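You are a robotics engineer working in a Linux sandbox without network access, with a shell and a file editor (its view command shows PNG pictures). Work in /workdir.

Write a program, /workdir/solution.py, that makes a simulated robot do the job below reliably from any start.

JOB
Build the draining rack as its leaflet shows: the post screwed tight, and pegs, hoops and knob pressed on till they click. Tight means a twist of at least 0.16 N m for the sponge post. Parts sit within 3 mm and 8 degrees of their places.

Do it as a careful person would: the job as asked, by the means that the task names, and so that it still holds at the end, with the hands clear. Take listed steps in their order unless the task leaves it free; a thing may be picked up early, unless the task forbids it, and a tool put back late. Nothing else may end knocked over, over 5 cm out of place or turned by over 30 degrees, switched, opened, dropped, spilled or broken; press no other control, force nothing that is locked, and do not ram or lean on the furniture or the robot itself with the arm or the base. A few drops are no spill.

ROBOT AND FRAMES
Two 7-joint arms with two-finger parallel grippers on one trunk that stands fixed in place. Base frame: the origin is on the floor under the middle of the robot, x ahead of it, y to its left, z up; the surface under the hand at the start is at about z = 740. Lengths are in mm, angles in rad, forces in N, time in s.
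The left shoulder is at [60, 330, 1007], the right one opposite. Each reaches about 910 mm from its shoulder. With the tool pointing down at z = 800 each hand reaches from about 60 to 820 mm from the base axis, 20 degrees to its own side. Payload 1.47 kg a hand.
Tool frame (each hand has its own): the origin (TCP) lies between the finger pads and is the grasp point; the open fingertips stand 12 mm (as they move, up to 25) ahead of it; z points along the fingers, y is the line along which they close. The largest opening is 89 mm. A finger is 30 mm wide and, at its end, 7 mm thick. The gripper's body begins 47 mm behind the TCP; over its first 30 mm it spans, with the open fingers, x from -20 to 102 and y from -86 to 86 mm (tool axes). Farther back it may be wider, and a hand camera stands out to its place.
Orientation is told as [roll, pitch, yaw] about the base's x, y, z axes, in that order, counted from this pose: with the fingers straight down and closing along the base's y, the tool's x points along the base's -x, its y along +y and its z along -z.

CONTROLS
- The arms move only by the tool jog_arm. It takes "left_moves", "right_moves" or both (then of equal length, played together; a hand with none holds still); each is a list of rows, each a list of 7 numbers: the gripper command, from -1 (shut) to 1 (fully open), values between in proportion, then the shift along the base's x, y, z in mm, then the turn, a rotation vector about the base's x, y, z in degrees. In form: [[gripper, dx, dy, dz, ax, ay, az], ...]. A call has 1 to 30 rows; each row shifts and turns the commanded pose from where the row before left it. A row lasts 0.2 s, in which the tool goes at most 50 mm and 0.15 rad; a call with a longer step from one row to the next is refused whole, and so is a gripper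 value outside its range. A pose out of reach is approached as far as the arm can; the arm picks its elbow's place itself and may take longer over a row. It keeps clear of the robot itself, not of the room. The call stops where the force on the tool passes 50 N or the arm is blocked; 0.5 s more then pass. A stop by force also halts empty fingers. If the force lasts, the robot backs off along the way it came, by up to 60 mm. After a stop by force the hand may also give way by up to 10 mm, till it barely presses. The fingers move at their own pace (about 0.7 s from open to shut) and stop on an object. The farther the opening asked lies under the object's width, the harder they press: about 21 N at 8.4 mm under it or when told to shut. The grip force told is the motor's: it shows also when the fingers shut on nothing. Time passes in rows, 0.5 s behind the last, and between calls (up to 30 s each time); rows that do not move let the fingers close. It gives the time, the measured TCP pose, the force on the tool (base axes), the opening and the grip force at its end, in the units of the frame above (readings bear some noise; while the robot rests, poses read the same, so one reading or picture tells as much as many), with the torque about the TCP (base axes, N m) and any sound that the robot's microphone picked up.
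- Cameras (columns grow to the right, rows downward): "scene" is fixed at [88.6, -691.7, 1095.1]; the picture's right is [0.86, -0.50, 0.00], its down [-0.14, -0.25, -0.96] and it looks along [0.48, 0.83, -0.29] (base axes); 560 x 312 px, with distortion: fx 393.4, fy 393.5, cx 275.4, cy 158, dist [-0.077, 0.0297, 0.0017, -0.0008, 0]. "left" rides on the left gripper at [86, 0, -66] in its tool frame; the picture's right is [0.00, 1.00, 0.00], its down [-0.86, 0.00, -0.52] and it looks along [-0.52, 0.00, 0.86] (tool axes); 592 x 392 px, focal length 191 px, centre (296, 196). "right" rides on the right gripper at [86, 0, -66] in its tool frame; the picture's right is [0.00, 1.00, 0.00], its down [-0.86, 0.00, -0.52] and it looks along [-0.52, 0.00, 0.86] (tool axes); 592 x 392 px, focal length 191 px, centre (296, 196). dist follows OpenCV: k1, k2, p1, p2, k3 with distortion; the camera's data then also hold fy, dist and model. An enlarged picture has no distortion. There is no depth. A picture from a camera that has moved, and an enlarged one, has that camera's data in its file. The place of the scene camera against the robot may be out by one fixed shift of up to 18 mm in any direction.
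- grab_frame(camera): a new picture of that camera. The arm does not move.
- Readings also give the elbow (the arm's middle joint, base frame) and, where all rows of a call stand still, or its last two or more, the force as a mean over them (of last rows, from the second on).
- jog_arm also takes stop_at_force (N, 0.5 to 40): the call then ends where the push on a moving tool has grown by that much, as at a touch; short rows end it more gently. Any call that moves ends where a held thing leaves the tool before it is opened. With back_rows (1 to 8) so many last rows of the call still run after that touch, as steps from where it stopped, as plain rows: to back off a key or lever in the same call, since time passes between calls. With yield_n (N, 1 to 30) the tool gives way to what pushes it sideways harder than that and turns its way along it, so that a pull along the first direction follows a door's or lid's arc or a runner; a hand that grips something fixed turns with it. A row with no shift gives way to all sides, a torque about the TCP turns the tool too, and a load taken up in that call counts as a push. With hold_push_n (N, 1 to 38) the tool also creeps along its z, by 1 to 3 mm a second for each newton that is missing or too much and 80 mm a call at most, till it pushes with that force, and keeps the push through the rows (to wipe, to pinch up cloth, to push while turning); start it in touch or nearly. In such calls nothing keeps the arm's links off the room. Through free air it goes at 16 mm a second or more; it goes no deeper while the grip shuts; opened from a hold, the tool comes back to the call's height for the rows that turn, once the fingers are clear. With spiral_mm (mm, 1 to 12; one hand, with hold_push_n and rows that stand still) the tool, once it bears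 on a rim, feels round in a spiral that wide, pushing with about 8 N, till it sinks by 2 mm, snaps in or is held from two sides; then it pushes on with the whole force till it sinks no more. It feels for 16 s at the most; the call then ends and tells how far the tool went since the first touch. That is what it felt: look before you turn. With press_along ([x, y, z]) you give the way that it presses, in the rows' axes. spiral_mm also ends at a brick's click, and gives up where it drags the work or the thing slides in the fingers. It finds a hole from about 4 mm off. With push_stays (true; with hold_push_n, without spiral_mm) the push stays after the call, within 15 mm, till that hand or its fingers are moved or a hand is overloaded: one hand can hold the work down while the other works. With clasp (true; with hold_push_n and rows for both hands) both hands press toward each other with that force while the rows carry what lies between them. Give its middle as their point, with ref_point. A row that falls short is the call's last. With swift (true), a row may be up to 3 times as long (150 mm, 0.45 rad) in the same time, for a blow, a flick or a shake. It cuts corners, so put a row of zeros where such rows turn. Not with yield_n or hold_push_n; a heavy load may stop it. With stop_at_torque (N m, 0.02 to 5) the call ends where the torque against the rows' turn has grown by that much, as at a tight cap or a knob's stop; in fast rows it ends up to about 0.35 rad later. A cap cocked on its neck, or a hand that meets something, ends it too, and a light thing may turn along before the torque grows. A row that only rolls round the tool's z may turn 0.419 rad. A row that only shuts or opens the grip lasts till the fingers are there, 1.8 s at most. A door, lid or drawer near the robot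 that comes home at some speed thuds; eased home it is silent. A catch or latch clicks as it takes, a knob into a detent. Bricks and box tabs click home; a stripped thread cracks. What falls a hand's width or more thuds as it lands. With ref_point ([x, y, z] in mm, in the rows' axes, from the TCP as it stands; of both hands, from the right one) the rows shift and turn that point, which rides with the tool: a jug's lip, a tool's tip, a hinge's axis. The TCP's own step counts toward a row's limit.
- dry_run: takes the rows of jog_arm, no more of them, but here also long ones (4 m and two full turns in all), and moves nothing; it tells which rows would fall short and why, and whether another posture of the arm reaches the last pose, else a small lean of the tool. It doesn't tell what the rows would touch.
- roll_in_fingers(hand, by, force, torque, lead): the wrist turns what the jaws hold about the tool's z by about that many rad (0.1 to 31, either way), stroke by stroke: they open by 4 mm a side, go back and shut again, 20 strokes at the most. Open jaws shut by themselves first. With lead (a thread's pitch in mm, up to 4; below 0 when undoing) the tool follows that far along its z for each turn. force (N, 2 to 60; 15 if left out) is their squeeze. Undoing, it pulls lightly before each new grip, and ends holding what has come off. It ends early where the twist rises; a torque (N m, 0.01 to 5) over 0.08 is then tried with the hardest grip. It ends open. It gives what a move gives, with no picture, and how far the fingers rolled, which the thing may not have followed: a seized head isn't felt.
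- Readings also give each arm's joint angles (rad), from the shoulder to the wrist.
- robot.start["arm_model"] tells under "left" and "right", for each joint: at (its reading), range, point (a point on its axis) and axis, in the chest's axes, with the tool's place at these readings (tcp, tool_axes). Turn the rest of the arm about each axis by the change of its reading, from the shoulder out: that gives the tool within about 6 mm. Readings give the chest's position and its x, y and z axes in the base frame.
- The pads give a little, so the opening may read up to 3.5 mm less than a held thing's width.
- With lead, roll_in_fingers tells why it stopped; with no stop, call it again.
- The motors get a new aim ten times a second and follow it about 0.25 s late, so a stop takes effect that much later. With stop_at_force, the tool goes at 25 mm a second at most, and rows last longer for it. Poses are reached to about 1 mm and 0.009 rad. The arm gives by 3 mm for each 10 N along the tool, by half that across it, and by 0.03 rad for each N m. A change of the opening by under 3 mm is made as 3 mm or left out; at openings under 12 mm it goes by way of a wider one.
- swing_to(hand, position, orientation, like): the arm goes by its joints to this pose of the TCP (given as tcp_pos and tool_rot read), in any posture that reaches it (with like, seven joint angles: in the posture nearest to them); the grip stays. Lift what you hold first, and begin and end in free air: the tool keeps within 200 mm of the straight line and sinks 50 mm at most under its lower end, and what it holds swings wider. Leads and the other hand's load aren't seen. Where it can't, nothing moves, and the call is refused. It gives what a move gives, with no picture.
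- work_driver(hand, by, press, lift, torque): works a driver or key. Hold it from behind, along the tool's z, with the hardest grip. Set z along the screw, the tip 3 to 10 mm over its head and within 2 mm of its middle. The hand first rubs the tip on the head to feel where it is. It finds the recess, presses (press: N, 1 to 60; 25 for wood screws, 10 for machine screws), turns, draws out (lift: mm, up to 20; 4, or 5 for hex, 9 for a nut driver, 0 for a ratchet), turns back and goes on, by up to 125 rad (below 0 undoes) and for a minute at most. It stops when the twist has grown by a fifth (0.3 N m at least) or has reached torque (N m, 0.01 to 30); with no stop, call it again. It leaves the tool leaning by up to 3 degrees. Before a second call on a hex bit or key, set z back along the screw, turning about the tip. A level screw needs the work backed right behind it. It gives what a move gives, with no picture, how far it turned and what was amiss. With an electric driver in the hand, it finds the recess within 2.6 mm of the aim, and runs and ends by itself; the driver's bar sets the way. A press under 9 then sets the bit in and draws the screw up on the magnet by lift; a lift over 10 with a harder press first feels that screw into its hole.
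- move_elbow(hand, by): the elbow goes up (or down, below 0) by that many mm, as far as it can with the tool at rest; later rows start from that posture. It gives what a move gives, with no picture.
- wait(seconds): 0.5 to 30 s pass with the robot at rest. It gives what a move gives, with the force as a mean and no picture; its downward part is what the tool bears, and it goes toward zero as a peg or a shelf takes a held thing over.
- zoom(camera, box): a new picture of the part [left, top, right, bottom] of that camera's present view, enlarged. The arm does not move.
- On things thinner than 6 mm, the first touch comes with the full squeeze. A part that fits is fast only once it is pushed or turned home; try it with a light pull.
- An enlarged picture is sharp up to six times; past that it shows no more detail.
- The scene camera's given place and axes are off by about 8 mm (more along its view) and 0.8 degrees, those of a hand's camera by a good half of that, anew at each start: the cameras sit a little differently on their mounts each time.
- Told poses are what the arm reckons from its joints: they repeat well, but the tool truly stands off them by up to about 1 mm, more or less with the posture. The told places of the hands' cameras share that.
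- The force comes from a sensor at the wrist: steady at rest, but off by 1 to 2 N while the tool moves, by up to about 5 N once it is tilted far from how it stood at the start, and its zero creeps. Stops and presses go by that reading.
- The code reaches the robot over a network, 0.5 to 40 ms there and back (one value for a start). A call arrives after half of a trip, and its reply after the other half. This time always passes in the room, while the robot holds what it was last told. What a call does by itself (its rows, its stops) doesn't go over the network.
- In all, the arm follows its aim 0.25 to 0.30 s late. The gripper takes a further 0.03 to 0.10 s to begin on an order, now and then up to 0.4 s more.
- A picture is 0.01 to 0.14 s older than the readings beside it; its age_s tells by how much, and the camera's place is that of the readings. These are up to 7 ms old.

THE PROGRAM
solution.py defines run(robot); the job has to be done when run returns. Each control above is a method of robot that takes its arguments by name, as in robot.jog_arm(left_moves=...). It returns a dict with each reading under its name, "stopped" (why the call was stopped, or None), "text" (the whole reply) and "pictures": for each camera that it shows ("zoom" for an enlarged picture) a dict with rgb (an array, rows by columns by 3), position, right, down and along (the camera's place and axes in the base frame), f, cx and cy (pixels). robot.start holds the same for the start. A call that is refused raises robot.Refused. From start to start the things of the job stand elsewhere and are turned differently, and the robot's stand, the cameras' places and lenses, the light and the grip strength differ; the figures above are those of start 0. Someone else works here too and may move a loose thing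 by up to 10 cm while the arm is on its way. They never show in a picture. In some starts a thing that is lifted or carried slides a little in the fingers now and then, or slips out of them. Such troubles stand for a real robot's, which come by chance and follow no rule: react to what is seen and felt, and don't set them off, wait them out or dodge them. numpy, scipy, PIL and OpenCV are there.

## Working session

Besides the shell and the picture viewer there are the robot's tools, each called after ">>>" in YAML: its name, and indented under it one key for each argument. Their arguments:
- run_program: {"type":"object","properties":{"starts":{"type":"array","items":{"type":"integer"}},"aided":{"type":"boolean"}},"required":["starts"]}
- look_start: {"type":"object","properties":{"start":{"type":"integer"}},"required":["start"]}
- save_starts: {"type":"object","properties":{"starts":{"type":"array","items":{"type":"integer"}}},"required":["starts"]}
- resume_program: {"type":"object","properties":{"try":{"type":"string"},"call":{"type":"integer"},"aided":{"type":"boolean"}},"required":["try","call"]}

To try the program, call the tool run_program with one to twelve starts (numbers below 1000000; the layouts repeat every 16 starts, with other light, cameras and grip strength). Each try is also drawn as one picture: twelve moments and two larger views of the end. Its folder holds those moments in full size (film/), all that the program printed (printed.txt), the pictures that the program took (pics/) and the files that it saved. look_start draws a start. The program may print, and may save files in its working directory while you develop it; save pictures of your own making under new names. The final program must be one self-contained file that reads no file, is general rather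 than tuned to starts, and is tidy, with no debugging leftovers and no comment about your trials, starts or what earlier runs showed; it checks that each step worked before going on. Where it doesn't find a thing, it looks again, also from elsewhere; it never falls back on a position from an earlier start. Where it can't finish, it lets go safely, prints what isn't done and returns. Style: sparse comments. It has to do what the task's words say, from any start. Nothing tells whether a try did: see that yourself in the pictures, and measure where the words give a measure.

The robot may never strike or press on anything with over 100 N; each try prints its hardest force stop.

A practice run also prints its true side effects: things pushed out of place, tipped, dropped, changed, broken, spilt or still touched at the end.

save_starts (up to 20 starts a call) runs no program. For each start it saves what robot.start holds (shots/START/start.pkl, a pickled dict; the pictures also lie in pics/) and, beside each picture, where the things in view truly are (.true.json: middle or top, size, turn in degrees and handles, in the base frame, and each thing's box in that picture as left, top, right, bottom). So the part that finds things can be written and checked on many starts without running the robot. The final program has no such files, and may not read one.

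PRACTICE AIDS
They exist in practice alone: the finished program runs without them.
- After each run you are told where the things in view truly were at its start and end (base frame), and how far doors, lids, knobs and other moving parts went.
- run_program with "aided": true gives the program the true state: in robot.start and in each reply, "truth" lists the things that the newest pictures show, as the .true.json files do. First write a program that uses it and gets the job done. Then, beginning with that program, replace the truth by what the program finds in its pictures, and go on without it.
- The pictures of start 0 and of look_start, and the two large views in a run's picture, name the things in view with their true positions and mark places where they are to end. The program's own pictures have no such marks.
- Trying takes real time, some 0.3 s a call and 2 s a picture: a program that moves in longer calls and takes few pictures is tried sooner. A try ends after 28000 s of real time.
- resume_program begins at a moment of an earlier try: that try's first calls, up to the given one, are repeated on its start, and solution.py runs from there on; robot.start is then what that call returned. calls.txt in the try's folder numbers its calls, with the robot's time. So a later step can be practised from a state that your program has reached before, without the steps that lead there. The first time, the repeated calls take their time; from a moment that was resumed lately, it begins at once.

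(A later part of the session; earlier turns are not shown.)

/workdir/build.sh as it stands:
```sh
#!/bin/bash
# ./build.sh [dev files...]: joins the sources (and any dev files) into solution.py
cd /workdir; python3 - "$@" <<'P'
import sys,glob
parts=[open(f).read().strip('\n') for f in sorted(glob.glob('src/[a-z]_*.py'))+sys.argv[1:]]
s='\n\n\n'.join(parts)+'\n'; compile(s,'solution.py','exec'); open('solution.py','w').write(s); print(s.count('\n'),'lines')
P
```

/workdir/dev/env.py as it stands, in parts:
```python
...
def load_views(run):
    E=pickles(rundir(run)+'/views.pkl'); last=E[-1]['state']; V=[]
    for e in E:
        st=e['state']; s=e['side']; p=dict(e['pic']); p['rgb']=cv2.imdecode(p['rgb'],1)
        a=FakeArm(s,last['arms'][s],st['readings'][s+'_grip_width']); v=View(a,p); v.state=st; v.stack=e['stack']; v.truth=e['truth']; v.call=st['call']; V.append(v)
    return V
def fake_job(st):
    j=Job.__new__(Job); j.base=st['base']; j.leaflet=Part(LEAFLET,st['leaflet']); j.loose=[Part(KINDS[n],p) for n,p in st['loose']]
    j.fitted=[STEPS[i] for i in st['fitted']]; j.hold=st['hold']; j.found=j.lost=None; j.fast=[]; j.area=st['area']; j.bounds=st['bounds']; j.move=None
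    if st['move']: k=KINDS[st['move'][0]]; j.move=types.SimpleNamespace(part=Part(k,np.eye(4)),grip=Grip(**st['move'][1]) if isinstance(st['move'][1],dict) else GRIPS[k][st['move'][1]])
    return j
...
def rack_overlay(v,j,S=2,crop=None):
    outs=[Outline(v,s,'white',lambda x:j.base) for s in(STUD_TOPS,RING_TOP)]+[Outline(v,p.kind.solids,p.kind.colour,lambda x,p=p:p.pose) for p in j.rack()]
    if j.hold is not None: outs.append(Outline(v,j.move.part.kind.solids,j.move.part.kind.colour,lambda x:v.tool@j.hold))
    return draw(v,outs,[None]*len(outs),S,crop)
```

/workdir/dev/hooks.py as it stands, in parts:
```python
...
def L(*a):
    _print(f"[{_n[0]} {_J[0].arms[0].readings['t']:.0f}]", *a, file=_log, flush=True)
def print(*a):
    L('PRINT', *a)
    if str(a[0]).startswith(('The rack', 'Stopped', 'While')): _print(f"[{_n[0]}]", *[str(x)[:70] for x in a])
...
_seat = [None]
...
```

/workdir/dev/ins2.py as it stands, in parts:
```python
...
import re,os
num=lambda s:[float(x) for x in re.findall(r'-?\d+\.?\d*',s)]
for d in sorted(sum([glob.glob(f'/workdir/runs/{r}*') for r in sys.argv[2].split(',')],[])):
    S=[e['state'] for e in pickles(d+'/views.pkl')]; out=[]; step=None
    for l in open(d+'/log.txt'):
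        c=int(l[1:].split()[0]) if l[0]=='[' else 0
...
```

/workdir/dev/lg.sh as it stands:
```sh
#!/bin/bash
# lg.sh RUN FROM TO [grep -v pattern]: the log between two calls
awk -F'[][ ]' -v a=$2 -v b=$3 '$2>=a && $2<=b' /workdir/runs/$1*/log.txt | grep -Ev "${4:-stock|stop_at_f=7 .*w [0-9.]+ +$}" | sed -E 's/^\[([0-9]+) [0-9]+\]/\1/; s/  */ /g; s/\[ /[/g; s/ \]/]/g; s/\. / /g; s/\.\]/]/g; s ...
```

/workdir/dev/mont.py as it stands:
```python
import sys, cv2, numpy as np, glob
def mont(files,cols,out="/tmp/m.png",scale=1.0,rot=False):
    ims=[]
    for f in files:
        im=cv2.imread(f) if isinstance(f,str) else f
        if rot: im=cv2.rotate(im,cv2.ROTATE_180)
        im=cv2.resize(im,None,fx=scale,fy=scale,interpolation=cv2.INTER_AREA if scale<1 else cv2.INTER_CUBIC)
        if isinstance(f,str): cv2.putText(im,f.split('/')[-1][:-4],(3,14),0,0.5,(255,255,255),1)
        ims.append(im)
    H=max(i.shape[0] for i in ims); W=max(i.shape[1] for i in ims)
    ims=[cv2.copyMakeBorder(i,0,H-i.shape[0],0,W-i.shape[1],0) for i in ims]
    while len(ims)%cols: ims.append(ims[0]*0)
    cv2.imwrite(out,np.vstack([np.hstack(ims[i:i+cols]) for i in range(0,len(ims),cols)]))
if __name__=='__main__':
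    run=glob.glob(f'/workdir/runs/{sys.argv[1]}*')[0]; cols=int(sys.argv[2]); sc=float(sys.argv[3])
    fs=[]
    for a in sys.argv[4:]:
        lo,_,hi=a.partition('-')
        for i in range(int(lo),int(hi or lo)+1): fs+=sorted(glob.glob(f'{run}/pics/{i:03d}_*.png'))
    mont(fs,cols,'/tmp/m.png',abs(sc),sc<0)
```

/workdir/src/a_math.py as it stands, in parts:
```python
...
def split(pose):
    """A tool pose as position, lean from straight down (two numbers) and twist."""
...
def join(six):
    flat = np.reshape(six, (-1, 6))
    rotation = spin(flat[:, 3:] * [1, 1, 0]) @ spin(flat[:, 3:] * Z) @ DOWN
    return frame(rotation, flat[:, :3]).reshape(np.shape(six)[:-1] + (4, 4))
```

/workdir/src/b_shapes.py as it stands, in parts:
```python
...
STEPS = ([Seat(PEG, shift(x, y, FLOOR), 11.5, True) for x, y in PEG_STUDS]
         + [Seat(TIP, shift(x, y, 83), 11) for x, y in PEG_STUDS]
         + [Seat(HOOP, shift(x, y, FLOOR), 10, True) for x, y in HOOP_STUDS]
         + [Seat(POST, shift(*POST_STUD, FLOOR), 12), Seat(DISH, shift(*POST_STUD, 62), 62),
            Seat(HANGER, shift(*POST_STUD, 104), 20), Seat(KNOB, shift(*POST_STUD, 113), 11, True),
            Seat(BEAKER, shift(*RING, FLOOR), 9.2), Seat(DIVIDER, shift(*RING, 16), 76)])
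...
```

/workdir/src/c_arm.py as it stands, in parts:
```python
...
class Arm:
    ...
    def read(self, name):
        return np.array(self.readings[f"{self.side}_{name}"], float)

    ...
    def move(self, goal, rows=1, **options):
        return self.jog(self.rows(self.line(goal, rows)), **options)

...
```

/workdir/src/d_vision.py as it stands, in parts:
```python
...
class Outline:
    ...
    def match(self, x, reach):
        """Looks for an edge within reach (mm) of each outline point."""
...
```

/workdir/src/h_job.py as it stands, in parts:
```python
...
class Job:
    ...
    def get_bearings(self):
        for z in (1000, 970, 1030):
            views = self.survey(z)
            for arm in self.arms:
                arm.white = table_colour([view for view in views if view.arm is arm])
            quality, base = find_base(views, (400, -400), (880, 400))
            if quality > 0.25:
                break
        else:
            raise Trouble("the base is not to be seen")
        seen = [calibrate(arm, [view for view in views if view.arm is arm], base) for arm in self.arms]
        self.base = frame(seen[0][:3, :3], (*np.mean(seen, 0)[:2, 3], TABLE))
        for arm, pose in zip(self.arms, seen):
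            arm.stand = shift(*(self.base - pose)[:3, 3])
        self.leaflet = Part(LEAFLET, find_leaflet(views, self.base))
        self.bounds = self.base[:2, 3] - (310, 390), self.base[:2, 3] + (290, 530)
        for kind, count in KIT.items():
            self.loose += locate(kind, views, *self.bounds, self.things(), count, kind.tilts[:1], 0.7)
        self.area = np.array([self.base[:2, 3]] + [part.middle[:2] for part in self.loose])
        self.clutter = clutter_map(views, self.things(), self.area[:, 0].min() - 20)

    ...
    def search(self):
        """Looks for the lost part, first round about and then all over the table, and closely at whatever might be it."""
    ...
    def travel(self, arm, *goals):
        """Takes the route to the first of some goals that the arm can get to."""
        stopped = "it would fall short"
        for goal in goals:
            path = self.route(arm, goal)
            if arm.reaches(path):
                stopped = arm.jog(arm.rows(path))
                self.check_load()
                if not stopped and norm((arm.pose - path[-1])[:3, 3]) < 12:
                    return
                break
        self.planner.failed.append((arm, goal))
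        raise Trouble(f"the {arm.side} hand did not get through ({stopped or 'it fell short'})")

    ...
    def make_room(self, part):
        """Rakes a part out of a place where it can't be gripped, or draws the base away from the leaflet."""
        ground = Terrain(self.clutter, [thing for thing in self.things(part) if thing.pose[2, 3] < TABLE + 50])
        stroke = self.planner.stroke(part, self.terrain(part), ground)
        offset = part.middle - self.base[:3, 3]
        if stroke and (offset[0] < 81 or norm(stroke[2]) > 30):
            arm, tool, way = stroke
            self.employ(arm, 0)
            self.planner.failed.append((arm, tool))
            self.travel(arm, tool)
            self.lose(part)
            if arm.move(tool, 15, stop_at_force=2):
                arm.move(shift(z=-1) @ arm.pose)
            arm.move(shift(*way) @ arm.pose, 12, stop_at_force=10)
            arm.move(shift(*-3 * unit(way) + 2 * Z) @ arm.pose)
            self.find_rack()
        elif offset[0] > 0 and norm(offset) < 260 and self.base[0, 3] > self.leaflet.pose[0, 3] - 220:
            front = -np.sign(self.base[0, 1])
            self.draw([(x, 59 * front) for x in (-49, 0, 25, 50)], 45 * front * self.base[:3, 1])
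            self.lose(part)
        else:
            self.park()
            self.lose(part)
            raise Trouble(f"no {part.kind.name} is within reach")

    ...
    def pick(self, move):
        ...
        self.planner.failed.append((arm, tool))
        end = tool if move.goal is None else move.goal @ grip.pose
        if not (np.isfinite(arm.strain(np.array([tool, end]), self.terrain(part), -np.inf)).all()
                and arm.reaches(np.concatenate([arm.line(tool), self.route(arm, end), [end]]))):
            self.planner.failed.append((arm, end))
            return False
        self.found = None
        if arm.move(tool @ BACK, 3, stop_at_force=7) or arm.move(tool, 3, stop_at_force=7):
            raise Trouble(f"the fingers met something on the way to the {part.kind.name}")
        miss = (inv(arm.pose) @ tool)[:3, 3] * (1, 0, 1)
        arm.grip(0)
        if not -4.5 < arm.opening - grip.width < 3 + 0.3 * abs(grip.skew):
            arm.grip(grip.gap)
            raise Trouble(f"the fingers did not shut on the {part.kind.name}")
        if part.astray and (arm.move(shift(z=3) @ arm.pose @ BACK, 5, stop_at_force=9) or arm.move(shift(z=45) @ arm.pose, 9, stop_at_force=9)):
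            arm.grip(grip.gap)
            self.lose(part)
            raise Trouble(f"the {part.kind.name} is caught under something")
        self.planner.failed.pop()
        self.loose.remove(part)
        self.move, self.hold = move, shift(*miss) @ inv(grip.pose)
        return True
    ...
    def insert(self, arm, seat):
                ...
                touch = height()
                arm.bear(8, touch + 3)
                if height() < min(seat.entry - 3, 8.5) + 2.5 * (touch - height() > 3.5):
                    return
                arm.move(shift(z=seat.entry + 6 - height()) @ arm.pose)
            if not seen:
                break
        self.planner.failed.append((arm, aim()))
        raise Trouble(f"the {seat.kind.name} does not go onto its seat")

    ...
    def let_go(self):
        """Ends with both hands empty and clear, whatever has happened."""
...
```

>>> resume_program:
  try: "025_start39"
  call: 467

```text
start 39: the program ran to its end; ended at 672 s after 197 calls; force stops 0; side effects: none; picture: runs/027_start39/film.png
truly, at the start (base frame, mm): draining rack base middle [727.0, -100.0, 752.0], turned -90.0 degrees; peg tip middle [477.0, 59.0, 750.0], turned -177.0 degrees; peg tip middle [538.0, -144.0, 750.0], turned 0.0 degrees; peg tip middle [499.0, -238.0, 750.0], turned 108.0 degrees; peg tip middle [662.0, 88.0, 750.0], turned 152.0 degrees; cutlery beaker middle [709.0, -405.0, 780.0], turned 32.0 degrees; cutlery divider middle [805.0, -390.0, 788.0], turned 133.0 degrees; sponge dish middle [581.0, -276.0, 747.0], turned -56.0 degrees; brush hanger middle [497.0, 6.0, 747.0], turned 7.0 degrees; plate hoop middle [723.0, 244.0, 779.0], turned -56.0 degrees; plate hoop middle [763.0, 182.0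, 779.0], turned -89.0 degrees; plate hoop middle [716.0, 133.0, 779.0], turned -90.0 degrees; plate hoop middle [758.0, 75.0, 779.0], turned -97.0 degrees; cup peg middle [538.0, 85.0, 750.0], turned 165.0 degrees; cup peg middle [609.0, 168.0, 750.0], turned -22.0 degrees; cup peg middle [514.0, 313.0, 750.0], turned -169.0 degrees
truly, at the end (base frame, mm): draining rack base middle [655.0, -99.0, 752.0], turned -99.0 degrees; peg tip middle [477.0, 59.0, 750.0], turned -177.0 degrees; peg tip middle [538.0, -144.0, 750.0], turned 0.0 degrees; peg tip middle [499.0, -238.0, 750.0], turned 108.0 degrees; peg tip middle [662.0, 88.0, 750.0], turned 152.0 degrees; cutlery beaker middle [709.0, -405.0, 780.0], turned 32.0 degrees; cutlery divider middle [805.0, -390.0, 788.0], turned 133.0 degrees; sponge dish middle [581.0, -276.0, 747.0], turned -56.0 degrees; brush hanger middle [497.0, 6.0, 747.0], turned 7.0 degrees; plate hoop middle [723.0, 244.0, 779.0], turned -56.0 degrees; plate hoop middle [763.0, 182.0, 779.0], turned -89.0 degrees; plate hoop middle [716.0, 133.0, 779.0], turned -90.0 degrees; plate hoop middle [758.0, 75.0, 779.0], turned -97.0 degrees; cup peg middle [721.0, -38.0, 793.0], turned -162.0 degrees; cup peg middle [707.0, -129.0, 793.0], turned -9.0 degrees; cup peg middle [728.0, 7.0, 793.0], turned -168.0 degrees
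wall 355 sim 672
```

```bash
cd /workdir; python3 dev/sm.py 027; dev/lg.sh 027 467 700 "sight_rack|candid|^\S+ \S+  +[0-9.]+:" | head -70
```

```text
027_start39 | 3@467 search found[822.8,-79.1,754.,],[1.2,9.9,-1.1],False,False find_rack search found[822.8,-79.2,754.,],[1.2,9.9,-1.1],False,False find_rack search found[823.1,-80.,754.,],[1.2,9.9,-1.1],False,False find_rack search found[818.,-79.5,754.,],[1.6,9.8,-1.1],False,False r113-> set_aside l45- E l65+.
467 STEP 3 cup peg
467 search
485 PRINT found cup peg [822.8 -79.1 754] [1.2 9.9 -1.1] False False
485 NO MOVE
485 make_room
485 stroke []
485 draw
489 r 2 f5 [664.6 -151.1 783.3] F [0.5 -0.1 0.5] w 0.0 
490 r 13 f2 [664.5 -151.1 776.3] F [0.2 -0.1 0.9] w 0.0 row 10: TOUCH 
492 r 12 f18 [608.6 -151.4 781.2] F [3.6 -0.5 5.5] w 0.0 
493 find_rack
504 base [702.7 -103.3 740.6] -94.3
504 search
522 PRINT found cup peg [822.8 -79.2 754] [1.2 9.9 -1.1] False False
522 NO MOVE
522 make_room
522 stroke ('right', array([822.4, -83.1, 789.3]), array([0.3, 0.5, -0.8]), array([-9.7, 2.6, 0]))
522 draw
526 r 2 f5 [643.2 -124.9 783.8] F [0.6 -0.2 0.7] w 0.0 
527 r 13 f2 [643.2 -124.7 776.6] F [0.2 -0.2 1.4] w 0.0 row 10: TOUCH 
529 r 12 f18 [588.2 -121.5 780.8] F [6.8 -0.5 1.4] w 0.0 
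530 find_rack
541 base [653.7 -100.3 740.9] -98.7
541 search
559 PRINT found cup peg [823.1 -80 754] [1.2 9.9 -1.1] False False
559 NO MOVE
559 make_room
559 stroke ('right', array([820.8, -90.5, 782.6]), array([0.3, 0.8, -0.5]), array([-35., -0., 0]))
562 r 15 f2 [821 -91.1 782.1] F [1 1.2 1.1] w 0.0 
563 r 12 f10 [786.3 -90.7 781.5] F [0.7 0.6 0.1] w 0.0 
564 find_rack
575 base [652.3 -100 740.3] -98.6
575 search
593 PRINT found cup peg [818 -79.5 754] [1.6 9.8 -1.1] False False
593 MOVE cup peg [818 -79.5 754] right lean 113- skew 0 cost 5.2 IMPROVISED
596 sight_part q 0.84 n 180 [-0.3 1.8 0.1]
602 grip 0 14.1 28.4 [810.2 -83 774.4] [0.6 0.2 0.1]
602 set_aside
602 put_down
605 sight_load q 0.94/0.94 [2.1 0 -0.6] [0 1.8 0.1]
607 r 11 f3 [550.7 109.2 777.2] F [0.9 0.2 0.6] w 14.1 row 8: TOUCH 
608 grip 27 27.3 0.0 [550.7 109.2 777.2] [0.7 0.3 0.3]
611 MOVE cup peg [548 116 754] left lean 45- skew 0 cost 3.8 final
616 sight_part q 0.92 n 209 [2.1 0.5 0.3]
619 DRY 24 : row 23, 24 (row 23: joint 7 at its end (1 is at the shoulder); short by 18.0 mm and 0.279 rad; another posture of the arm reaches the las
620 ELBOW [239 254 1231.9] [0.5 0.6 -0.5 2.1 1.4 1.2 -2.5]
621 DRY 24 : row 23, 24 (row 23: joint 7 at its end (1 is at the shoulder); short by 18.0 mm and 0.279 rad; another posture of the arm reaches the las
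621 MOVE cup peg [550.3 116.5 754] left lean 65+ skew 0 cost 3.8 final
624 sight_part q 0.90 n 164 [0.6 -2.7 0.1]
630 grip 0 13.5 27.4 [550.6 122.8 771.7] [0.1 -0.2 -0.8]
630 insert
637 sight_load q 0.89/0.89 [0.6 -0.2 0.4] [0.2 2.1 -0]
640 l 10 f2.5 [687.1 -138.1 806.3] F [0.2 3.3 0.6] w 13.5 row 5: TOUCH 
647 bear 8 [0.2 0.6 9.4 0.1 -0.1] -> [0 0.9 4 0 0.3] F [-1.4 2.2 2.1] 
653 l 1 [687.1 -136.9 796] F [2.7 2.6 13.2] w 13.5 snap
654 bear 26 [0 0.9 4 0 0.3] -> [0.3 1.1 -1 0.2 0.3] F [-1.3 2.3 2.4] snap
655 grip 27 27.6 0.1 [687.3 -138.2 796.6] [2 1.4 0]
661 TILT q 0.92 [0 0 0.1] [-0.3 0.1]
661 sits q 0.95 n 116 [-0.1 0.3 0]
664 SWING [-0.3 -0.6 -0.3 2.5 -0.2 1.3 -0.5]
```

```bash
cd /workdir; cat > dev/drop.py <<'P'


# ---- dev: lets go of parts on purpose, to practise the recovery
_dice = np.random.default_rng(); _dropped = set(); _jog2 = Arm.jog
def _dropping(arm, rows, **k):
    j = _J[0]; seat = _seat[0]
    if j.hold is not None and j.move.final and len(rows) > 7 and not k and seat not in _dropped and _sys._getframe(1).f_code.co_name == 'travel':
        _dropped.add(seat)
        if _dice.random() < (0.4 if STEPS.index(seat) < 12 else 0.8):
            at = int(len(rows) * _dice.uniform(0.55, 1.0)); L('PRINT DROP')
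            rows = [list(r) for r in rows] + [[-1, 0, 0, 0, 0, 0, 0] for _ in range(9)]
            for r in rows[max(at - 2, 0):at + 2]: r[0] = min(arm.opening + 14, 89) / 44.5 - 1
    return _jog2(arm, rows, **k)
Arm.jog = _dropping
_do = Job.do
def _do_on(j, seat):
    try: _do(j, seat)
    except Trouble as t:
        print('Stopped', t); j.let_go(); j.lost = None; j.loose = [p for p in j.loose if not p.astray]
Job.do = _do_on
P
./build.sh dev/hooks.py dev/drop.py
```

```text
1970 lines
```

>>> run_program:
  starts: [38,41,42,43]
  aided: true

```text
start 38: the program ran to its end; ended at 2809 s after 3188 calls; force stops 0; side effects: none; picture: runs/028_start38/film.png
truly, at the start (base frame, mm): draining rack base middle [634.0, -36.0, 752.0], turned -89.0 degrees; peg tip middle [489.0, -112.0, 750.0], turned -97.0 degrees; peg tip middle [413.0, -70.0, 750.0], turned 79.0 degrees; peg tip middle [470.0, 245.0, 750.0], turned -149.0 degrees; peg tip middle [389.0, 162.0, 750.0], turned -105.0 degrees; cutlery beaker middle [636.0, -311.0, 780.0], turned -178.0 degrees; cutlery divider middle [418.0, -274.0, 788.0], turned 167.0 degrees; sponge dish middle [767.0, -302.0, 747.0], turned 26.0 degrees; brush hanger middle [497.0, -30.0, 747.0], turned 14.0 degrees; plate hoop middle [764.0, 252.0, 779.0], turned -108.0 degrees; plate hoop middle [625.0, 261.0, 779.0], turned -120.0 degrees; plate hoop middle [666.0, 184.0, 779.0], turned -86.0 degrees; plate hoop middle [640.0, 143.0, 779.0], turned -84.0 degrees; cup peg middle [517.0, 347.0, 750.0], turned 66.0 degrees; cup peg middle [474.0, 167.0, 750.0], turned -139.0 degrees; cup peg middle [469.0, 60.0, 750.0], turned 150.0 degrees
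truly, at the end (base frame, mm): draining rack base middle [633.0, -35.0, 752.0], turned -89.0 degrees; peg tip middle [687.0, 83.0, 833.0], turned -97.0 degrees; peg tip middle [689.0, -9.0, 833.0], turned 19.0 degrees; peg tip middle [688.0, 36.0, 833.0], turned -163.0 degrees; peg tip middle [690.0, -56.0, 833.0], turned 152.0 degrees; cutlery beaker middle [596.0, -132.0, 792.0], turned -178.0 degrees; cutlery divider middle [596.0, -133.0, 804.0], turned -179.0 degrees; sponge dish middle [685.0, -129.0, 810.0], turned -50.0 degrees; brush hanger middle [685.0, -130.0, 846.0], turned 42.0 degrees; plate hoop middle [607.0, -21.0, 791.0], turned -89.0 degrees; plate hoop middle [605.0, 81.0, 791.0], turned -89.0 degrees; plate hoop middle [605.0, 47.0, 791.0], turned -89.0 degrees; plate hoop middle [606.0, 13.0, 791.0], turned -89.0 degrees; cup peg middle [688.0, -10.0, 793.0], turned 13.0 degrees; cup peg middle [689.0, -56.0, 793.0], turned -16.0 degrees; cup peg middle [687.0, 82.0, 793.0], turned -130.0 degrees
[2997] Stopped the knob could not be fitted
[3186] The rack is built.
wall 5555 sim 2809

start 41: the program ran to its end; ended at 2560 s after 2366 calls; force stops 0; side effects: none; picture: runs/028_start41/film.png
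truly, at the start (base frame, mm): draining rack base middle [591.0, -95.0, 752.0], turned -88.0 degrees; peg tip middle [740.0, 175.0, 750.0], turned 18.0 degrees; peg tip middle [457.0, 27.0, 750.0], turned -116.0 degrees; peg tip middle [462.0, -177.0, 750.0], turned -170.0 degrees; peg tip middle [468.0, -25.0, 750.0], turned 146.0 degrees; cutlery beaker middle [451.0, -304.0, 780.0], turned 161.0 degrees; cutlery divider middle [386.0, -191.0, 788.0], turned -165.0 degrees; sponge dish middle [508.0, -416.0, 747.0], turned -30.0 degrees; brush hanger middle [357.0, -325.0, 747.0], turned 75.0 degrees; plate hoop middle [560.0, 260.0, 779.0], turned -76.0 degrees; plate hoop middle [610.0, 191.0, 779.0], turned -67.0 degrees; plate hoop middle [500.0, 117.0, 779.0], turned -95.0 degrees; plate hoop middle [631.0, 114.0, 779.0], turned -111.0 degrees; cup peg middle [385.0, 343.0, 750.0], turned -178.0 degrees; cup peg middle [343.0, 126.0, 750.0], turned -135.0 degrees; cup peg middle [364.0, 41.0, 750.0], turned -150.0 degrees
truly, at the end (base frame, mm): draining rack base middle [583.0, -128.0, 752.0], turned -109.0 degrees; peg tip middle [629.0, -164.0, 836.0], turned 73.0 degrees; cutlery beaker middle [516.0, -206.0, 792.0], turned -96.0 degrees; cutlery divider middle [422.0, -130.0, 760.0], turned -175.0 degrees; sponge dish middle [598.0, -235.0, 810.0], turned -57.0 degrees; brush hanger middle [335.0, -191.0, 747.0], turned 179.0 degrees; plate hoop middle [564.0, -106.0, 793.0], turned 70.0 degrees; plate hoop middle [598.0, -10.0, 791.0], turned -109.0 degrees; plate hoop middle [585.0, -48.0, 791.0], turned -98.0 degrees; plate hoop middle [575.0, -74.0, 793.0], turned -110.0 degrees; cup peg middle [629.0, -166.0, 796.0], turned -133.0 degrees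; sponge post middle [599.0, -235.0, 809.0], turned -17.0 degrees; post knob middle [529.0, -164.0, 762.0], turned -78.0 degrees; green filter cartridge middle [367.0, -555.0, 777.0], turned -90.0 degrees; purple name tag middle [377.0, 465.0, 757.0], turned -90.0 degrees; sealing ring middle [272.0, -575.0, 744.0], turned -90.0 degrees
[1320] Stopped the brush hanger could not be fitted
[1608] Stopped the knob could not be fitted
[2362] Stopped the cutlery divider could not be fitted
[2366] The rack is built.
wall 3970 sim 2560

start 42: the program ran to its end; ended at 6385 s after 6053 calls; force stops 0; side effects: none; picture: runs/028_start42/film.png
truly, at the start (base frame, mm): draining rack base middle [677.0, 50.0, 752.0], turned -90.0 degrees; peg tip middle [614.0, 335.0, 750.0], turned -92.0 degrees; peg tip middle [495.0, 179.0, 750.0], turned -105.0 degrees; peg tip middle [485.0, 320.0, 750.0], turned -54.0 degrees; peg tip middle [509.0, -93.0, 750.0], turned -46.0 degrees; cutlery beaker middle [718.0, -244.0, 780.0], turned -140.0 degrees; cutlery divider middle [814.0, -228.0, 788.0], turned -78.0 degrees; sponge dish middle [476.0, 18.0, 747.0], turned 75.0 degrees; brush hanger middle [731.0, -145.0, 747.0], turned -98.0 degrees; plate hoop middle [740.0, 388.0, 779.0], turned -95.0 degrees; plate hoop middle [790.0, 328.0, 779.0], turned -101.0 degrees; plate hoop middle [662.0, 282.0, 779.0], turned -95.0 degrees; plate hoop middle [607.0, 228.0, 779.0], turned -78.0 degrees; cup peg middle [519.0, 422.0, 750.0], turned -169.0 degrees; cup peg middle [499.0, 244.0, 750.0], turned -147.0 degrees; cup peg middle [508.0, 128.0, 750.0], turned -132.0 degrees
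truly, at the end (base frame, mm): draining rack base middle [480.0, 332.0, 752.0], turned -94.0 degrees; peg tip middle [529.0, 126.0, 749.0], turned -111.0 degrees; peg tip middle [544.0, 444.0, 833.0], turned -35.0 degrees; peg tip middle [541.0, 398.0, 832.0], turned -41.0 degrees; peg tip middle [518.0, 108.0, 749.0], turned 84.0 degrees; cutlery beaker middle [613.0, 139.0, 780.0], turned -145.0 degrees; cutlery divider middle [694.0, -51.0, 788.0], turned -90.0 degrees; sponge dish middle [610.0, 25.0, 747.0], turned 126.0 degrees; brush hanger middle [566.0, -72.0, 747.0], turned -120.0 degrees; plate hoop middle [457.0, 382.0, 791.0], turned -94.0 degrees; plate hoop middle [455.0, 348.0, 791.0], turned -94.0 degrees; plate hoop middle [460.0, 415.0, 791.0], turned -94.0 degrees; plate hoop middle [462.0, 449.0, 791.0], turned -94.0 degrees; cup peg middle [541.0, 398.0, 793.0], turned -45.0 degrees; cup peg middle [535.0, 306.0, 793.0], turned -180.0 degrees; cup peg middle [544.0, 444.0, 793.0], turned 178.0 degrees
[1202] Stopped the peg tip could not be fitted
[1296] Stopped the peg tip could not be fitted
[1986] Stopped the sponge post could not be fitted
[2775] Stopped the sponge dish could not be fitted
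[3589] Stopped the brush hanger could not be fitted
[4405] Stopped the knob could not be fitted
[5221] Stopped the cutlery beaker could not be fitted
[6049] Stopped the cutlery divider could not be fitted
[6053] The rack is built.
wall 9713 sim 6385

start 43: the program ran to its end; ended at 3025 s after 2712 calls; force stops 0; side effects: none; picture: runs/028_start43/film.png
truly, at the start (base frame, mm): draining rack base middle [677.0, 0.0, 752.0], turned -90.0 degrees; peg tip middle [452.0, 96.0, 750.0], turned -174.0 degrees; peg tip middle [519.0, 374.0, 750.0], turned 16.0 degrees; peg tip middle [451.0, -129.0, 750.0], turned 162.0 degrees; peg tip middle [520.0, 304.0, 750.0], turned 93.0 degrees; cutlery beaker middle [722.0, -204.0, 780.0], turned -166.0 degrees; cutlery divider middle [520.0, -303.0, 788.0], turned 50.0 degrees; sponge dish middle [592.0, -198.0, 747.0], turned -75.0 degrees; brush hanger middle [475.0, -221.0, 747.0], turned 22.0 degrees; plate hoop middle [709.0, 347.0, 779.0], turned -98.0 degrees; plate hoop middle [625.0, 286.0, 779.0], turned -85.0 degrees; plate hoop middle [796.0, 246.0, 779.0], turned -70.0 degrees; plate hoop middle [670.0, 226.0, 779.0], turned -91.0 degrees; cup peg middle [547.0, 212.0, 750.0], turned -172.0 degrees; cup peg middle [513.0, -50.0, 750.0], turned -76.0 degrees; cup peg middle [511.0, 109.0, 750.0], turned -145.0 degrees
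truly, at the end (base frame, mm): draining rack base middle [681.0, -11.0, 752.0], turned -90.0 degrees; peg tip middle [737.0, 59.0, 832.0], turned -167.0 degrees; peg tip middle [738.0, -33.0, 833.0], turned 16.0 degrees; peg tip middle [737.0, 104.0, 833.0], turned 147.0 degrees; peg tip middle [737.0, 12.0, 833.0], turned -59.0 degrees; cutlery beaker middle [491.0, -65.0, 780.0], turned -116.0 degrees; cutlery divider middle [551.0, 38.0, 764.0], turned -90.0 degrees; sponge dish middle [731.0, -107.0, 810.0], turned -91.0 degrees; brush hanger middle [731.0, -107.0, 851.0], turned 63.0 degrees; plate hoop middle [655.0, 105.0, 793.0], turned -90.0 degrees; plate hoop middle [656.0, 71.0, 791.0], turned 90.0 degrees; plate hoop middle [655.0, 3.0, 791.0], turned -90.0 degrees; plate hoop middle [656.0, 37.0, 791.0], turned -90.0 degrees; cup peg middle [738.0, 12.0, 793.0], turned -159.0 degrees; cup peg middle [738.0, -33.0, 793.0], turned -108.0 degrees; cup peg middle [738.0, 59.0, 793.0], turned -126.0 degrees
[931] Stopped the sponge post could not be fitted
[1229] Stopped the knob could not be fitted
[2055] Stopped the cutlery beaker could not be fitted
[2707] Stopped the cutlery divider could not be fitted
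[2712] The rack is built.
wall 4643 sim 3024
```

```bash
cd /workdir; cat > dev/sm.py <<'P'
"""sm.py RUN...: one line for each step"""
import sys,glob,re
for pat in sys.argv[1:]:
  for d in sorted(glob.glob(f'/workdir/runs/{pat}*')):
    out=[]; 
    for l in open(d+'/log.txt'):
        m=re.match(r'\[(\d+) \d+\] (.*)',l)
        if not m: continue
        c,t=m[1],m[2].strip()
        if t.startswith('STEP'): out.append(f'| {t.split()[1]}@{c}')
        elif t.startswith('MOVE'): x=re.search(r'(left|right) lean (\S+) skew (\S+)',t); out.append(x[1][0]+('I' if 'IMPRO' in t else x[2]+('s' if x[3]!='0' else '')+('' if 'final' in t else '>')))
        elif t.startswith('bear 8'): out.append('.')
        elif t.startswith('bear') and 'snap' not in t and 'click' not in t: out.append('NOCLICK')
        elif t.startswith('TILT'):
            a=[float(v) for v in t[t.rindex('[')+1:-1].split()]; n=(a[0]**2+a[1]**2)**.5
            if n>1.5: out.append('T%.1f'%n)
        elif t.startswith('PRINT found'):
            v=[float(x) for x in re.findall(r'-?\d+\.?\d*',t)]; out.append('F(%.0f,%.0f,%.0f;%.0f)%s'%(v[0],v[1],v[2]-740,v[5],'/' if t.endswith('True') else '^' if 'True' in t else ''))
        elif t.startswith('PRINT DROP'): out.append('DROP')
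        elif t.startswith('PRINT'):
            for k,w in (('slipped','slip'),('nowhere','nowhere'),('met some','met'),('not shut','noshut'),('caught','caught'),('within reach','noreach'),('not go onto','noseat'),('get through','nothru'),('no room','noroom'),('Stopped','STOP'),('NOT SIT','notsit'),('base is not','nobase')):
                if k in t: out.append('!'+w+('@'+c if w!='slip' else '')); break
            else: out.append('!'+t.split(': ')[-1][-28:].replace(' ','_'))
        elif t in('press','tighten','survey','draw'): out.append(t)
        elif t=='make_room': out.append('room')
        elif t.startswith('ELBOW'): out.append('E')
    s=' '.join(out).replace(' .','.').replace('DROP !slip','DROP'); s=re.sub(r'(?<!\S)(\S+)( \1)+(?!\S)',r'\1*',s); s=re.sub(r'\.{5,}',lambda m:'.%d'%len(m[0]),s); print(d.split('/')[-1],s)
P
python3 dev/sm.py 028_start38 028_start41 028_start43; python3 dev/sm.py 028_start42 | cut -c1-1900
```

```text
028_start38 survey | 0@19 l45-. | 1@58 l65+ DROP F(593,132,14;-1) l65+. | 2@129 l135+s> !nothru@141 r45- DROP !noroom@169 r15+ F(424,57,14;-1) r65+. | 3@240 l90+> l65+ DROP F(550,-12,20;3)/ l65+. | 4@332 l15+. | 5@367 l15+. | 6@401 l15+. | 7@435 l30+. | 8@470 l0+. | 9@505 l0+. NOCLICK press | 10@560 l0+. | 11@600 l30+. | 12@636 l65+s> r0+ DROP F(495,-39,16;1)/ r55+> r0+. tighten | 13@804 r15+ DROP F(709,-194,17;9)/ rI r15+. | 14@895 r0+* DROP F(569,-66,19;-10)^ rI r126-> r30-. | 15@1006 r0+ DROP F(637,-147,21;-0)^ room F(641,-157,22;0)^ rI r54+> E !nothru@1125 r54+> r15+.33 !noseat@1454 r0+.33 !noseat@1766 r0+.33 !noseat@2074 r15+.33 !noseat@2380 r15+.33 !noseat@2688 r0+.33 !noseat@2997 !STOP@2997 | 16@3008 r0+. | 17@3039 r0+ DROP F(603,-214,24;-1)/ rI r90+> !met@3096 r90-> !met@3106 l90+> !met@3118 l90-> l30- E* l30- E. !PRINT_The_rack_is_built.
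028_start41 survey | 0@19 r75-> r65+. | 1@78 l120-s> l55+ DROP F(527,80,41;10) l0+. | 2@170 l125-> l110-> l45-. | 3@248 room F(340,126,14;-1) room F(342,127,14;-1) rI r75+. | 4@376 r15+. | 5@410 r0+. | 6@440 r0+. | 7@474 l30-. | 8@508 l0+. | 9@544 l0+. | 10@581 l0+ DROP F(620,116,39;10) l0+. | 11@646 l0+ DROP F(528,130,10;-1) l90-> l45-> l0+. | 12@747 r45-> F(602,-352,16;-1) r65+> r0+. tighten | 13@877 r15+ DROP F(592,-330,8;10) r15+. | 14@954 l30+ DROP survey* !nowhere@1020 survey* !nowhere@1070 survey* !nowhere@1120 survey* !nowhere@1170 survey* !nowhere@1220 survey* !nowhere@1270 survey* !nowhere@1320 !STOP@1320 | 15@1320 r0+ DROP F(674,-219,22;10)^ room draw !nobase@1368 r30+ !nothru@1375 r0+ !nothru@1377 r30- F(658,-169,10;10) r0+* F(659,-140,10;10) rI !met@1442 rI F(652,-165,10;-10) rI F(482,-244,10;10) l15+ !met@1509 l30+ F(525,-177,26;9)/ r15+ F(482,-252,10;-0) r126-> !met@1564 l126-> F(527,-178,10;-0) l54+> !met@1608 !STOP@1608 | 16@1612 l15+ DROP F(450,-121,36;2)/ r45+ !nobase@1666 r45+ !nobase@1696 r0+ F(448,-42,29;0) l90-> l45- F(487,-35,29;-0) l45- !slip F(392,-125,29;0) l0+> F(384,-177,48;10) r0+> r120-> F(405,-104,29;-0) r0+> r90-> l45+ E !nothru@1917 r0+. | 17@1957 r0+ DROP F(360,-282,25;0) l90+> !noshut@1998 l90-> F(368,-282,25;0) r90->* !noshut@2039 r90-> F(390,-285,25;0) r90+> !noshut@2072 r90+> F(381,-274,25;0) l90-> !noshut@2107 r90-> F(400,-282,22;-1)/ rI r90+> F(424,-108,22;-1)/ lI l90+> F(405,-133,23;-1)/ rI l45+> F(416,-116,25;0) l45+> !noshut@2273 r90+> F(413,-120,25;0) l45-> E l45+>* !noshut@2324 l45-> F(414,-124,25;0) l90+>* !noshut@2362 !STOP@2362 !PRINT_The_rack_is_built.
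028_start43 survey | 0@19 l65+. | 1@58 l45- DROP.7 !noseat@144 l30-. | 2@200 l65+. | 3@244 r45-. | 4@287 l15+ DROP F(568,267,12;-9)/ l0+> l144+> l15+. | 5@386 l15+ DROP F(629,177,9;10) l15+. | 6@450 l30+.. | 7@489 l60-. | 8@520 l0+ DROP F(629,60,26;0)/ l45+> l0+. | 9@606 l0+. | 10@642 l0+. | 11@678 l15+ DROP F(753,182,39;10) l15+. | 12@743 draw r65+s> r0+ DROP F(487,6,16;-1) l65+> r0+. tighten !noroom@902 tighten !noroom@905 tighten !noroom@908 tighten !noroom@913 tighten !noroom@918 tighten !noroom@923 E tighten !noroom@931 !STOP@931 | 13@935 r15+. | 14@981 l30+ DROP F(519,-191,7;10) r30+ r30+. | 15@1056 r30+ DROP F(730,-137,22;10)^ room draw !nobase@1106 r0+>* F(694,91,10;10) r30+ F(598,118,10;-0) l54+> !met@1176 l36-> !met@1186 l36-> !met@1196 l54+> !met@1206 l90+> !met@1217 l54+> !met@1229 !STOP@1229 | 16@1233 rI* !STOP@2055 | 17@2059 r30+ DROP F(594,-198,19;-1)/ r45-> r30+* !nobase@2135 l30+* !nobase@2172 lI* F(548,-116,23;-1)/ rI lI F(528,-127,22;-1)/ rI* F(582,-84,28;2)/ rI* F(518,112,20;-1)/ rI lI F(515,116,25;0) lI* F(510,125,19;-1)/ lI rI F(551,43,29;-3)/ lI !met@2524 rI lI* F(499,145,25;0) lI rI F(504,119,25;0) rI* F(505,117,23;-1)/ lI !STOP@2707 !PRINT_The_rack_is_built.
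028_start42 survey | 0@19 r65+. | 1@59 l45- DROP F(665,177,25;-1)^ l90+> l65+. | 2@154 l65+ DROP F(654,191,20;3)/ l70-s> l65+. | 3@244 r65+. | 4@287 l15+ DROP F(645,75,20;-10)^ l126-> l15+. | 5@368 l15+. | 6@399 l15+ DROP F(528,129,9;2)/ l0+>* !slip F(494,241,39;10) l0+>* !STOP@1202 | 7@1206 l60+ !met@1214 l60- !met@1224 l60- !met@1236 l60+ !met@1248 l90+> !met@1260 l120+> !met@1270 r90+> !met@1284 r120+> !met@1296 !STOP@1296 | 8@1300 l0+. | 9@1336 l0+. | 10@1373 l15+ DROP F(716,247,10;-1) l0+. | 11@1439 l60+> l0+. | 12@1494 draw rI r0+>* r65+> r0+. survey* !nowhere@1737 F(702,-66,68;10)^ r0+ !caught@1789 survey* !nowhere@1867 E !nothru@1879 F(702,-69,68;10)^ lI* !noshut@1947 lI !noshut@1959 lI !noshut@1971 rI !noshut@1986 !STOP@1986 | 13@1990 r15+ DROP F(621,-24,8;10) room !nobase@2036 F(624,-35,8;10) rI* !nothru@2411 !slip F(593,-15,8;10) rI* !STOP@2775 | 14@2779 rI lI* !STOP@3589 | 15@3593 rI* !STOP@4405 | 16@4409 r15+ !nobase@4430 lI* !STOP@5221 | 17@5225 rI* !STOP@6049 !PRINT_The_rack_is_built.
```

```bash
cd /workdir; dev/lg.sh 028_start42 1494 1530 "candid|^\S+ \S+  +[0-9.]+:" | head -40; dev/lg.sh 028_start42 1530 1740 | grep -E "MOVE|base|PRINT|sight_rack|sits|draw" | head -40
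```

```text
1494 sight_rack q 0.76 n 1639 [-0.4 0.3 -0.4 -0.1]
1494 TILT q 0.84 [-0 -0 0.1] [-0.5 -0.1]
1494 sits q 0.87 n 280 [-0.2 -0.2 0.3]
1494 STEP 12 sponge post
1494 draw_near
1494 draw
1497 sight_rack q 0.56 n 999 [0.6 -0.5 0.4 0]
1498 l 2 f5 [639.2 -45.2 783.5] F [0.1 0.8 -0.5] w 0.0 
1499 l 13 f2 [639.3 -45 775.8] F [0.1 1 -0.1] w 0.0 row 12: TOUCH 
1501 l 12 f18 [591.6 -62.9 779.3] F [5.7 5.1 1] w 0.0 
1502 find_rack
1513 sight_rack q 0.23 n 732 [-5.1 4 0.1 1.4]
1513 sight_rack q 0.26 n 761 [-3.4 9.1 0.2 -1.8]
1513 sight_rack q 0.25 n 933 [-4.1 8.1 0.6 -1.3]
1513 sight_rack q 0.81 n 793 [-8.2 -1.2 0.2 0]
1513 sight_rack q 0.83 n 764 [-0.2 -0.5 -0.9 -0]
1513 sight_rack q 0.94 n 955 [-0.3 0.1 0.9 -0.1]
1513 base [650.9 32.4 740.2] -95.8
1513 MOVE sponge post [599.3 -203.8 756.1] right lean 70- skew 0 cost -0.9 IMPROVISED
1516 SWING [-0.3 -0.6 -0.3 2.5 -0.1 1.3 -0.5]
1519 sight_part q 0.90 n 274 [-4.1 0.2 -4.6]
1525 grip 0 17.6 27.8 [596.2 -210.6 769.8] [-1.6 1.2 3.4]
1525 set_aside
1525 put_down
1528 sight_load q 0.59/0.73 [-1.3 0.2 1.9] [0.1 3.9 -0.2]
1530 r 11 f3 [534.7 235.9 771.5] F [-0.4 0.4 0.4] w 17.6 row 8: TOUCH 
1534 draw_near
1534 MOVE sponge dish [536 -140 747.5] right lean 0+ skew 0 cost 2.0 [612 -222 740]
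1552 draw_near
1552 MOVE sponge dish [612 -222 747.5] right lean 0+ skew 0 cost 2.0 [500 32 740]
1570 draw_near
1570 MOVE sponge post [524 236 756.1] right lean 65+ skew 0 cost 5.9 [546 -178 740]
1588 draw_near
1588 MOVE sponge post [546 -178 795.8] right lean 0+ skew 0 cost 2.6 final
1603 sight_rack q 0.78 n 329 [0.6 -0.8 0.1 -0.1]
1658 sight_rack q 0.21 n 962 [0.4 2.6 -0 -0.3]
1658 sits q 0.19 n 152 [0.2 -0.1 0.1]
1737 PRINT sponge post: the sponge post is nowhere to be seen
```

View /workdir/runs/028_start42/film.png

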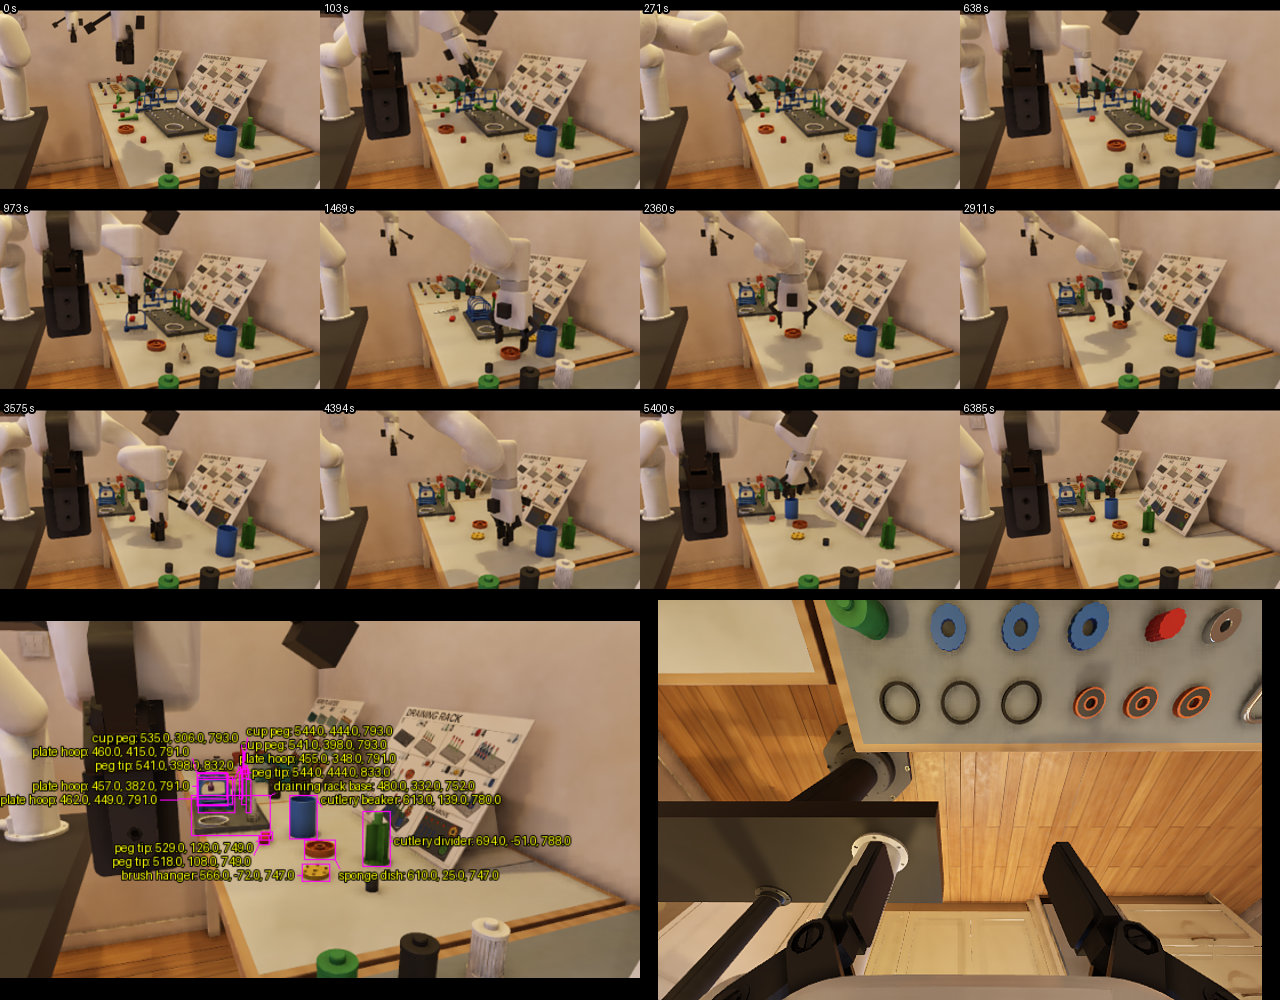

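```bash
cd /workdir; dev/lg.sh 028_start42 1588 1660 "candid|^\S+ \S+  +[0-9.]+:" | head -60;  dev/lg.sh 028_start42 1740 1830 "candid|^\S+ \S+  +[0-9.]+:" | head -30
```

```text
1588 draw_near
1588 MOVE sponge post [546 -178 795.8] right lean 0+ skew 0 cost 2.6 final
1591 sight_part q 0.38 n 163 [1 -1.2]
1597 grip 0 12.8 27.9 [547.6 -179.1 818.4] [-0.7 0 0.2]
1597 insert
1603 sight_rack q 0.78 n 329 [0.6 -0.8 0.1 -0.1]
1607 sight_load q 0.42/0.74 [5.5 -0.1 0.3] [0.1 -0.1 -0]
1611 sight_load q 0.76/0.76 [0.1 0 0.1] [0 0 -0]
1614 r 10 f2.5 [697.3 -67.3 835.5] F [-0.8 0.3 0.7] w 12.8 row 8: TOUCH 
1619 bear 8 [0.1 -0.1 5.2 0.3 0] -> [0.3 0 5.2 -0.1 -0.1] F [0.1 0.8 1.2] 
1619 screw
1620 twist 0.000 roll 2.53
1621 r 14 hold_push=5 [698.2 -65.1 834.2] F [3.8 2.9 2.6] w 12.8 
1622 grip 30 30.0 0.0 [698.3 -65.1 834.2] [-0.5 -0.1 0]
1626 grip 0 12.8 27.7 [699 -69.6 833.3] [-2.6 -5.8 0.8]
1627 twist 0.010 roll 2.37
1628 r 13 hold_push=5 [701.1 -64.8 832.5] F [3.2 0.6 3.5] w 12.8 
1629 grip 30 30.0 0.0 [701.1 -64.9 832.5] [-0.8 0.1 0.2]
1633 grip 0 12.8 28.2 [700.6 -66.5 831.5] [-2.3 -2.7 0.7]
1634 twist -0.010 roll 2.38
1635 r 13 hold_push=5 [700.6 -66.7 830.3] F [-3.4 -4.4 3.4] w 12.8 
1636 grip 30 30.0 0.0 [700.6 -66.8 830.4] [-0.6 -0.1 0.2]
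1640 grip 0 12.8 28.1 [700.8 -66.4 830.1] [-0.8 -1.6 0.3]
1641 twist 0.020 roll 2.40
1642 r 13 hold_push=5 [700.7 -66.5 829.1] F [-1.1 -2.2 4.4] w 12.8 
1643 twist 0.030 roll -2.39
1644 grip 30 30.0 0.0 [700.6 -66.4 829] [-0.4 0.2 0.2]
1648 grip 0 12.8 27.8 [700.5 -66.2 828.9] [-0.8 -0.4 0.1]
1649 twist 0.000 roll 2.39
1650 r 13 hold_push=5 [700.2 -67.2 827.8] F [-6 -3.5 4.8] w 12.8 
1651 twist 0.100 roll -2.39
1652 grip 27 26.9 0.0 [700.2 -67.2 827.9] [-0.4 0.2 0.1]
1658 sight_rack q 0.21 n 962 [0.4 2.6 -0 -0.3]
1658 sits q 0.19 n 152 [0.2 -0.1 0.1]
1658 search
1758 SWING [0 -0.7 -0.5 2.4 -0.3 1.3 -0.3]
1776 PRINT found sponge post [701.5 -66.4 807.8] [0 0 10] True False
1776 MOVE sponge post [701.5 -66.4 807.8] right lean 0+ skew 0 cost 3.6 final
1781 sight_part q 0.77 n 164 [-0.2 0.1]
1787 grip 0 12.8 27.6 [701.4 -66.7 830.6] [-0.6 -0.4 0.3]
1788 r 5 f9 [702.1 -68 834.3] F [0.5 -2.8 -5.2] w 12.8 row 5: TOUCH 
1789 grip 27 26.9 0.0 [702.3 -67.9 834.4] [-0.8 0.3 0.2]
1789 PRINT sponge post: the sponge post is caught under something
1789 search
1827 survey
```

```bash
cd /workdir; dev/lg.sh 028_start41 1335 1368 "candid|^\S+ \S+  +[0-9.]+:" | head -30; dev/lg.sh 028_start43 1080 1106 "candid|^\S+ \S+  +[0-9.]+:" | head -30; python3 - <<'P'
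exec(open('/workdir/dev/env.py').read())
ims=[]
for run,calls in(('028_start42',(1658,)),('028_start41',(1368,)),('028_start43',(1106,))):
    V=load_views(run)
    for c in calls:
        v=[v for v in V if v.call<=c][-1]; j=fake_job(v.state); ims.append(rack_overlay(v,j,1))
        t=[t for t in v.truth if 'base' in t['name']] if v.truth else None; print(run,v.call,j.base[:3,3],t and t[0])
cv2.imwrite('/tmp/m.png',np.hstack([cv2.resize(i,(592,392)) for i in ims]))
P
```

```text
1349 PRINT found knob [673.8 -218.7 761.6] [0 0 10] True False
1349 NO MOVE
1349 make_room
1349 stroke []
1349 draw
1352 sight_rack q 0.80 n 1001 [-0.6 0.1 -0.5 -0.1]
1353 r 2 f5 [538.3 -149.4 796.3] F [-0.4 0.3 0.6] w 0.0 row 2: TOUCH 
1354 r 13 f2 [538.3 -149.4 796.3] F [-0.3 0.1 0.5] w 0.0 row 3: TOUCH 
1356 r 12 f18 [479.3 -152.9 797.1] F [0 0.2 -0.1] w 0.0 
1357 find_rack
1368 sight_rack q 0.08 n 815 [-0.2 1.2 0 -0.4]
1368 sight_rack q 0.15 n 890 [0.9 8.1 -0 0]
1368 sight_rack q 0.09 n 1077 [2.2 1.9 0 0.1]
1368 sight_rack q 0.08 n 1011 [1.6 2.5 -0.1 1.3]
1368 sight_rack q 0.08 n 764 [-2.7 6.1 0 1.6]
1368 sight_rack q 0.12 n 351 [1.5 4.2 -0.1 -1.4]
1368 PRINT knob: the base is not to be seen
1087 PRINT found knob [730.1 -137 761.6] [0 -0 10] True False
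1087 NO MOVE
1087 make_room
1087 stroke []
1087 draw
1090 sight_rack q 0.69 n 1012 [-0.3 -0.9 -0.7 -0.1]
1091 r 2 f5 [599.9 -55.9 783.7] F [-0.5 -0.1 0.1] w 0.0 
1092 r 13 f2 [599.8 -55.8 776.2] F [-0.5 0 0.4] w 0.0 row 11: TOUCH 
1094 r 12 f18 [540.9 -51.9 778] F [-0.3 0.2 0.2] w 0.0 
1095 find_rack
1106 sight_rack q 0.08 n 884 [-0.9 5.8 -0 1.4]
1106 sight_rack q 0.13 n 964 [0.8 3.6 0.1 -0.7]
1106 sight_rack q 0.08 n 1164 [2 1.6 0.1 -0.4]
1106 sight_rack q 0.09 n 973 [2.5 -5 0.1 2.5]
1106 sight_rack q 0.06 n 995 [1.3 0.2 0 1.6]
1106 sight_rack q 0.08 n 743 [-1.1 1.2 0 -1.8]
1106 PRINT knob: the base is not to be seen
1106 MOVE cutlery beaker [722.8 -202.6 779.6] right lean 0+ skew 0 cost 2.0 [492 -64 740]bash:  6985 Killed                     python3 - <<'P'
exec(open('/workdir/dev/env.py').read())
ims=[]
for run,calls in(('028_start42',(1658,)),('028_start41',(1368,)),('028_start43',(1106,))):
    V=load_views(run)
    for c in calls:
        v=[v for v in V if v.call<=c][-1]; j=fake_job(v.state); ims.append(rack_overlay(v,j,1))
        t=[t for t in v.truth if 'base' in t['name']] if v.truth else None; print(run,v.call,j.base[:3,3],t and t[0])
cv2.imwrite('/tmp/m.png',np.hstack([cv2.resize(i,(592,392)) for i in ims]))
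P
```

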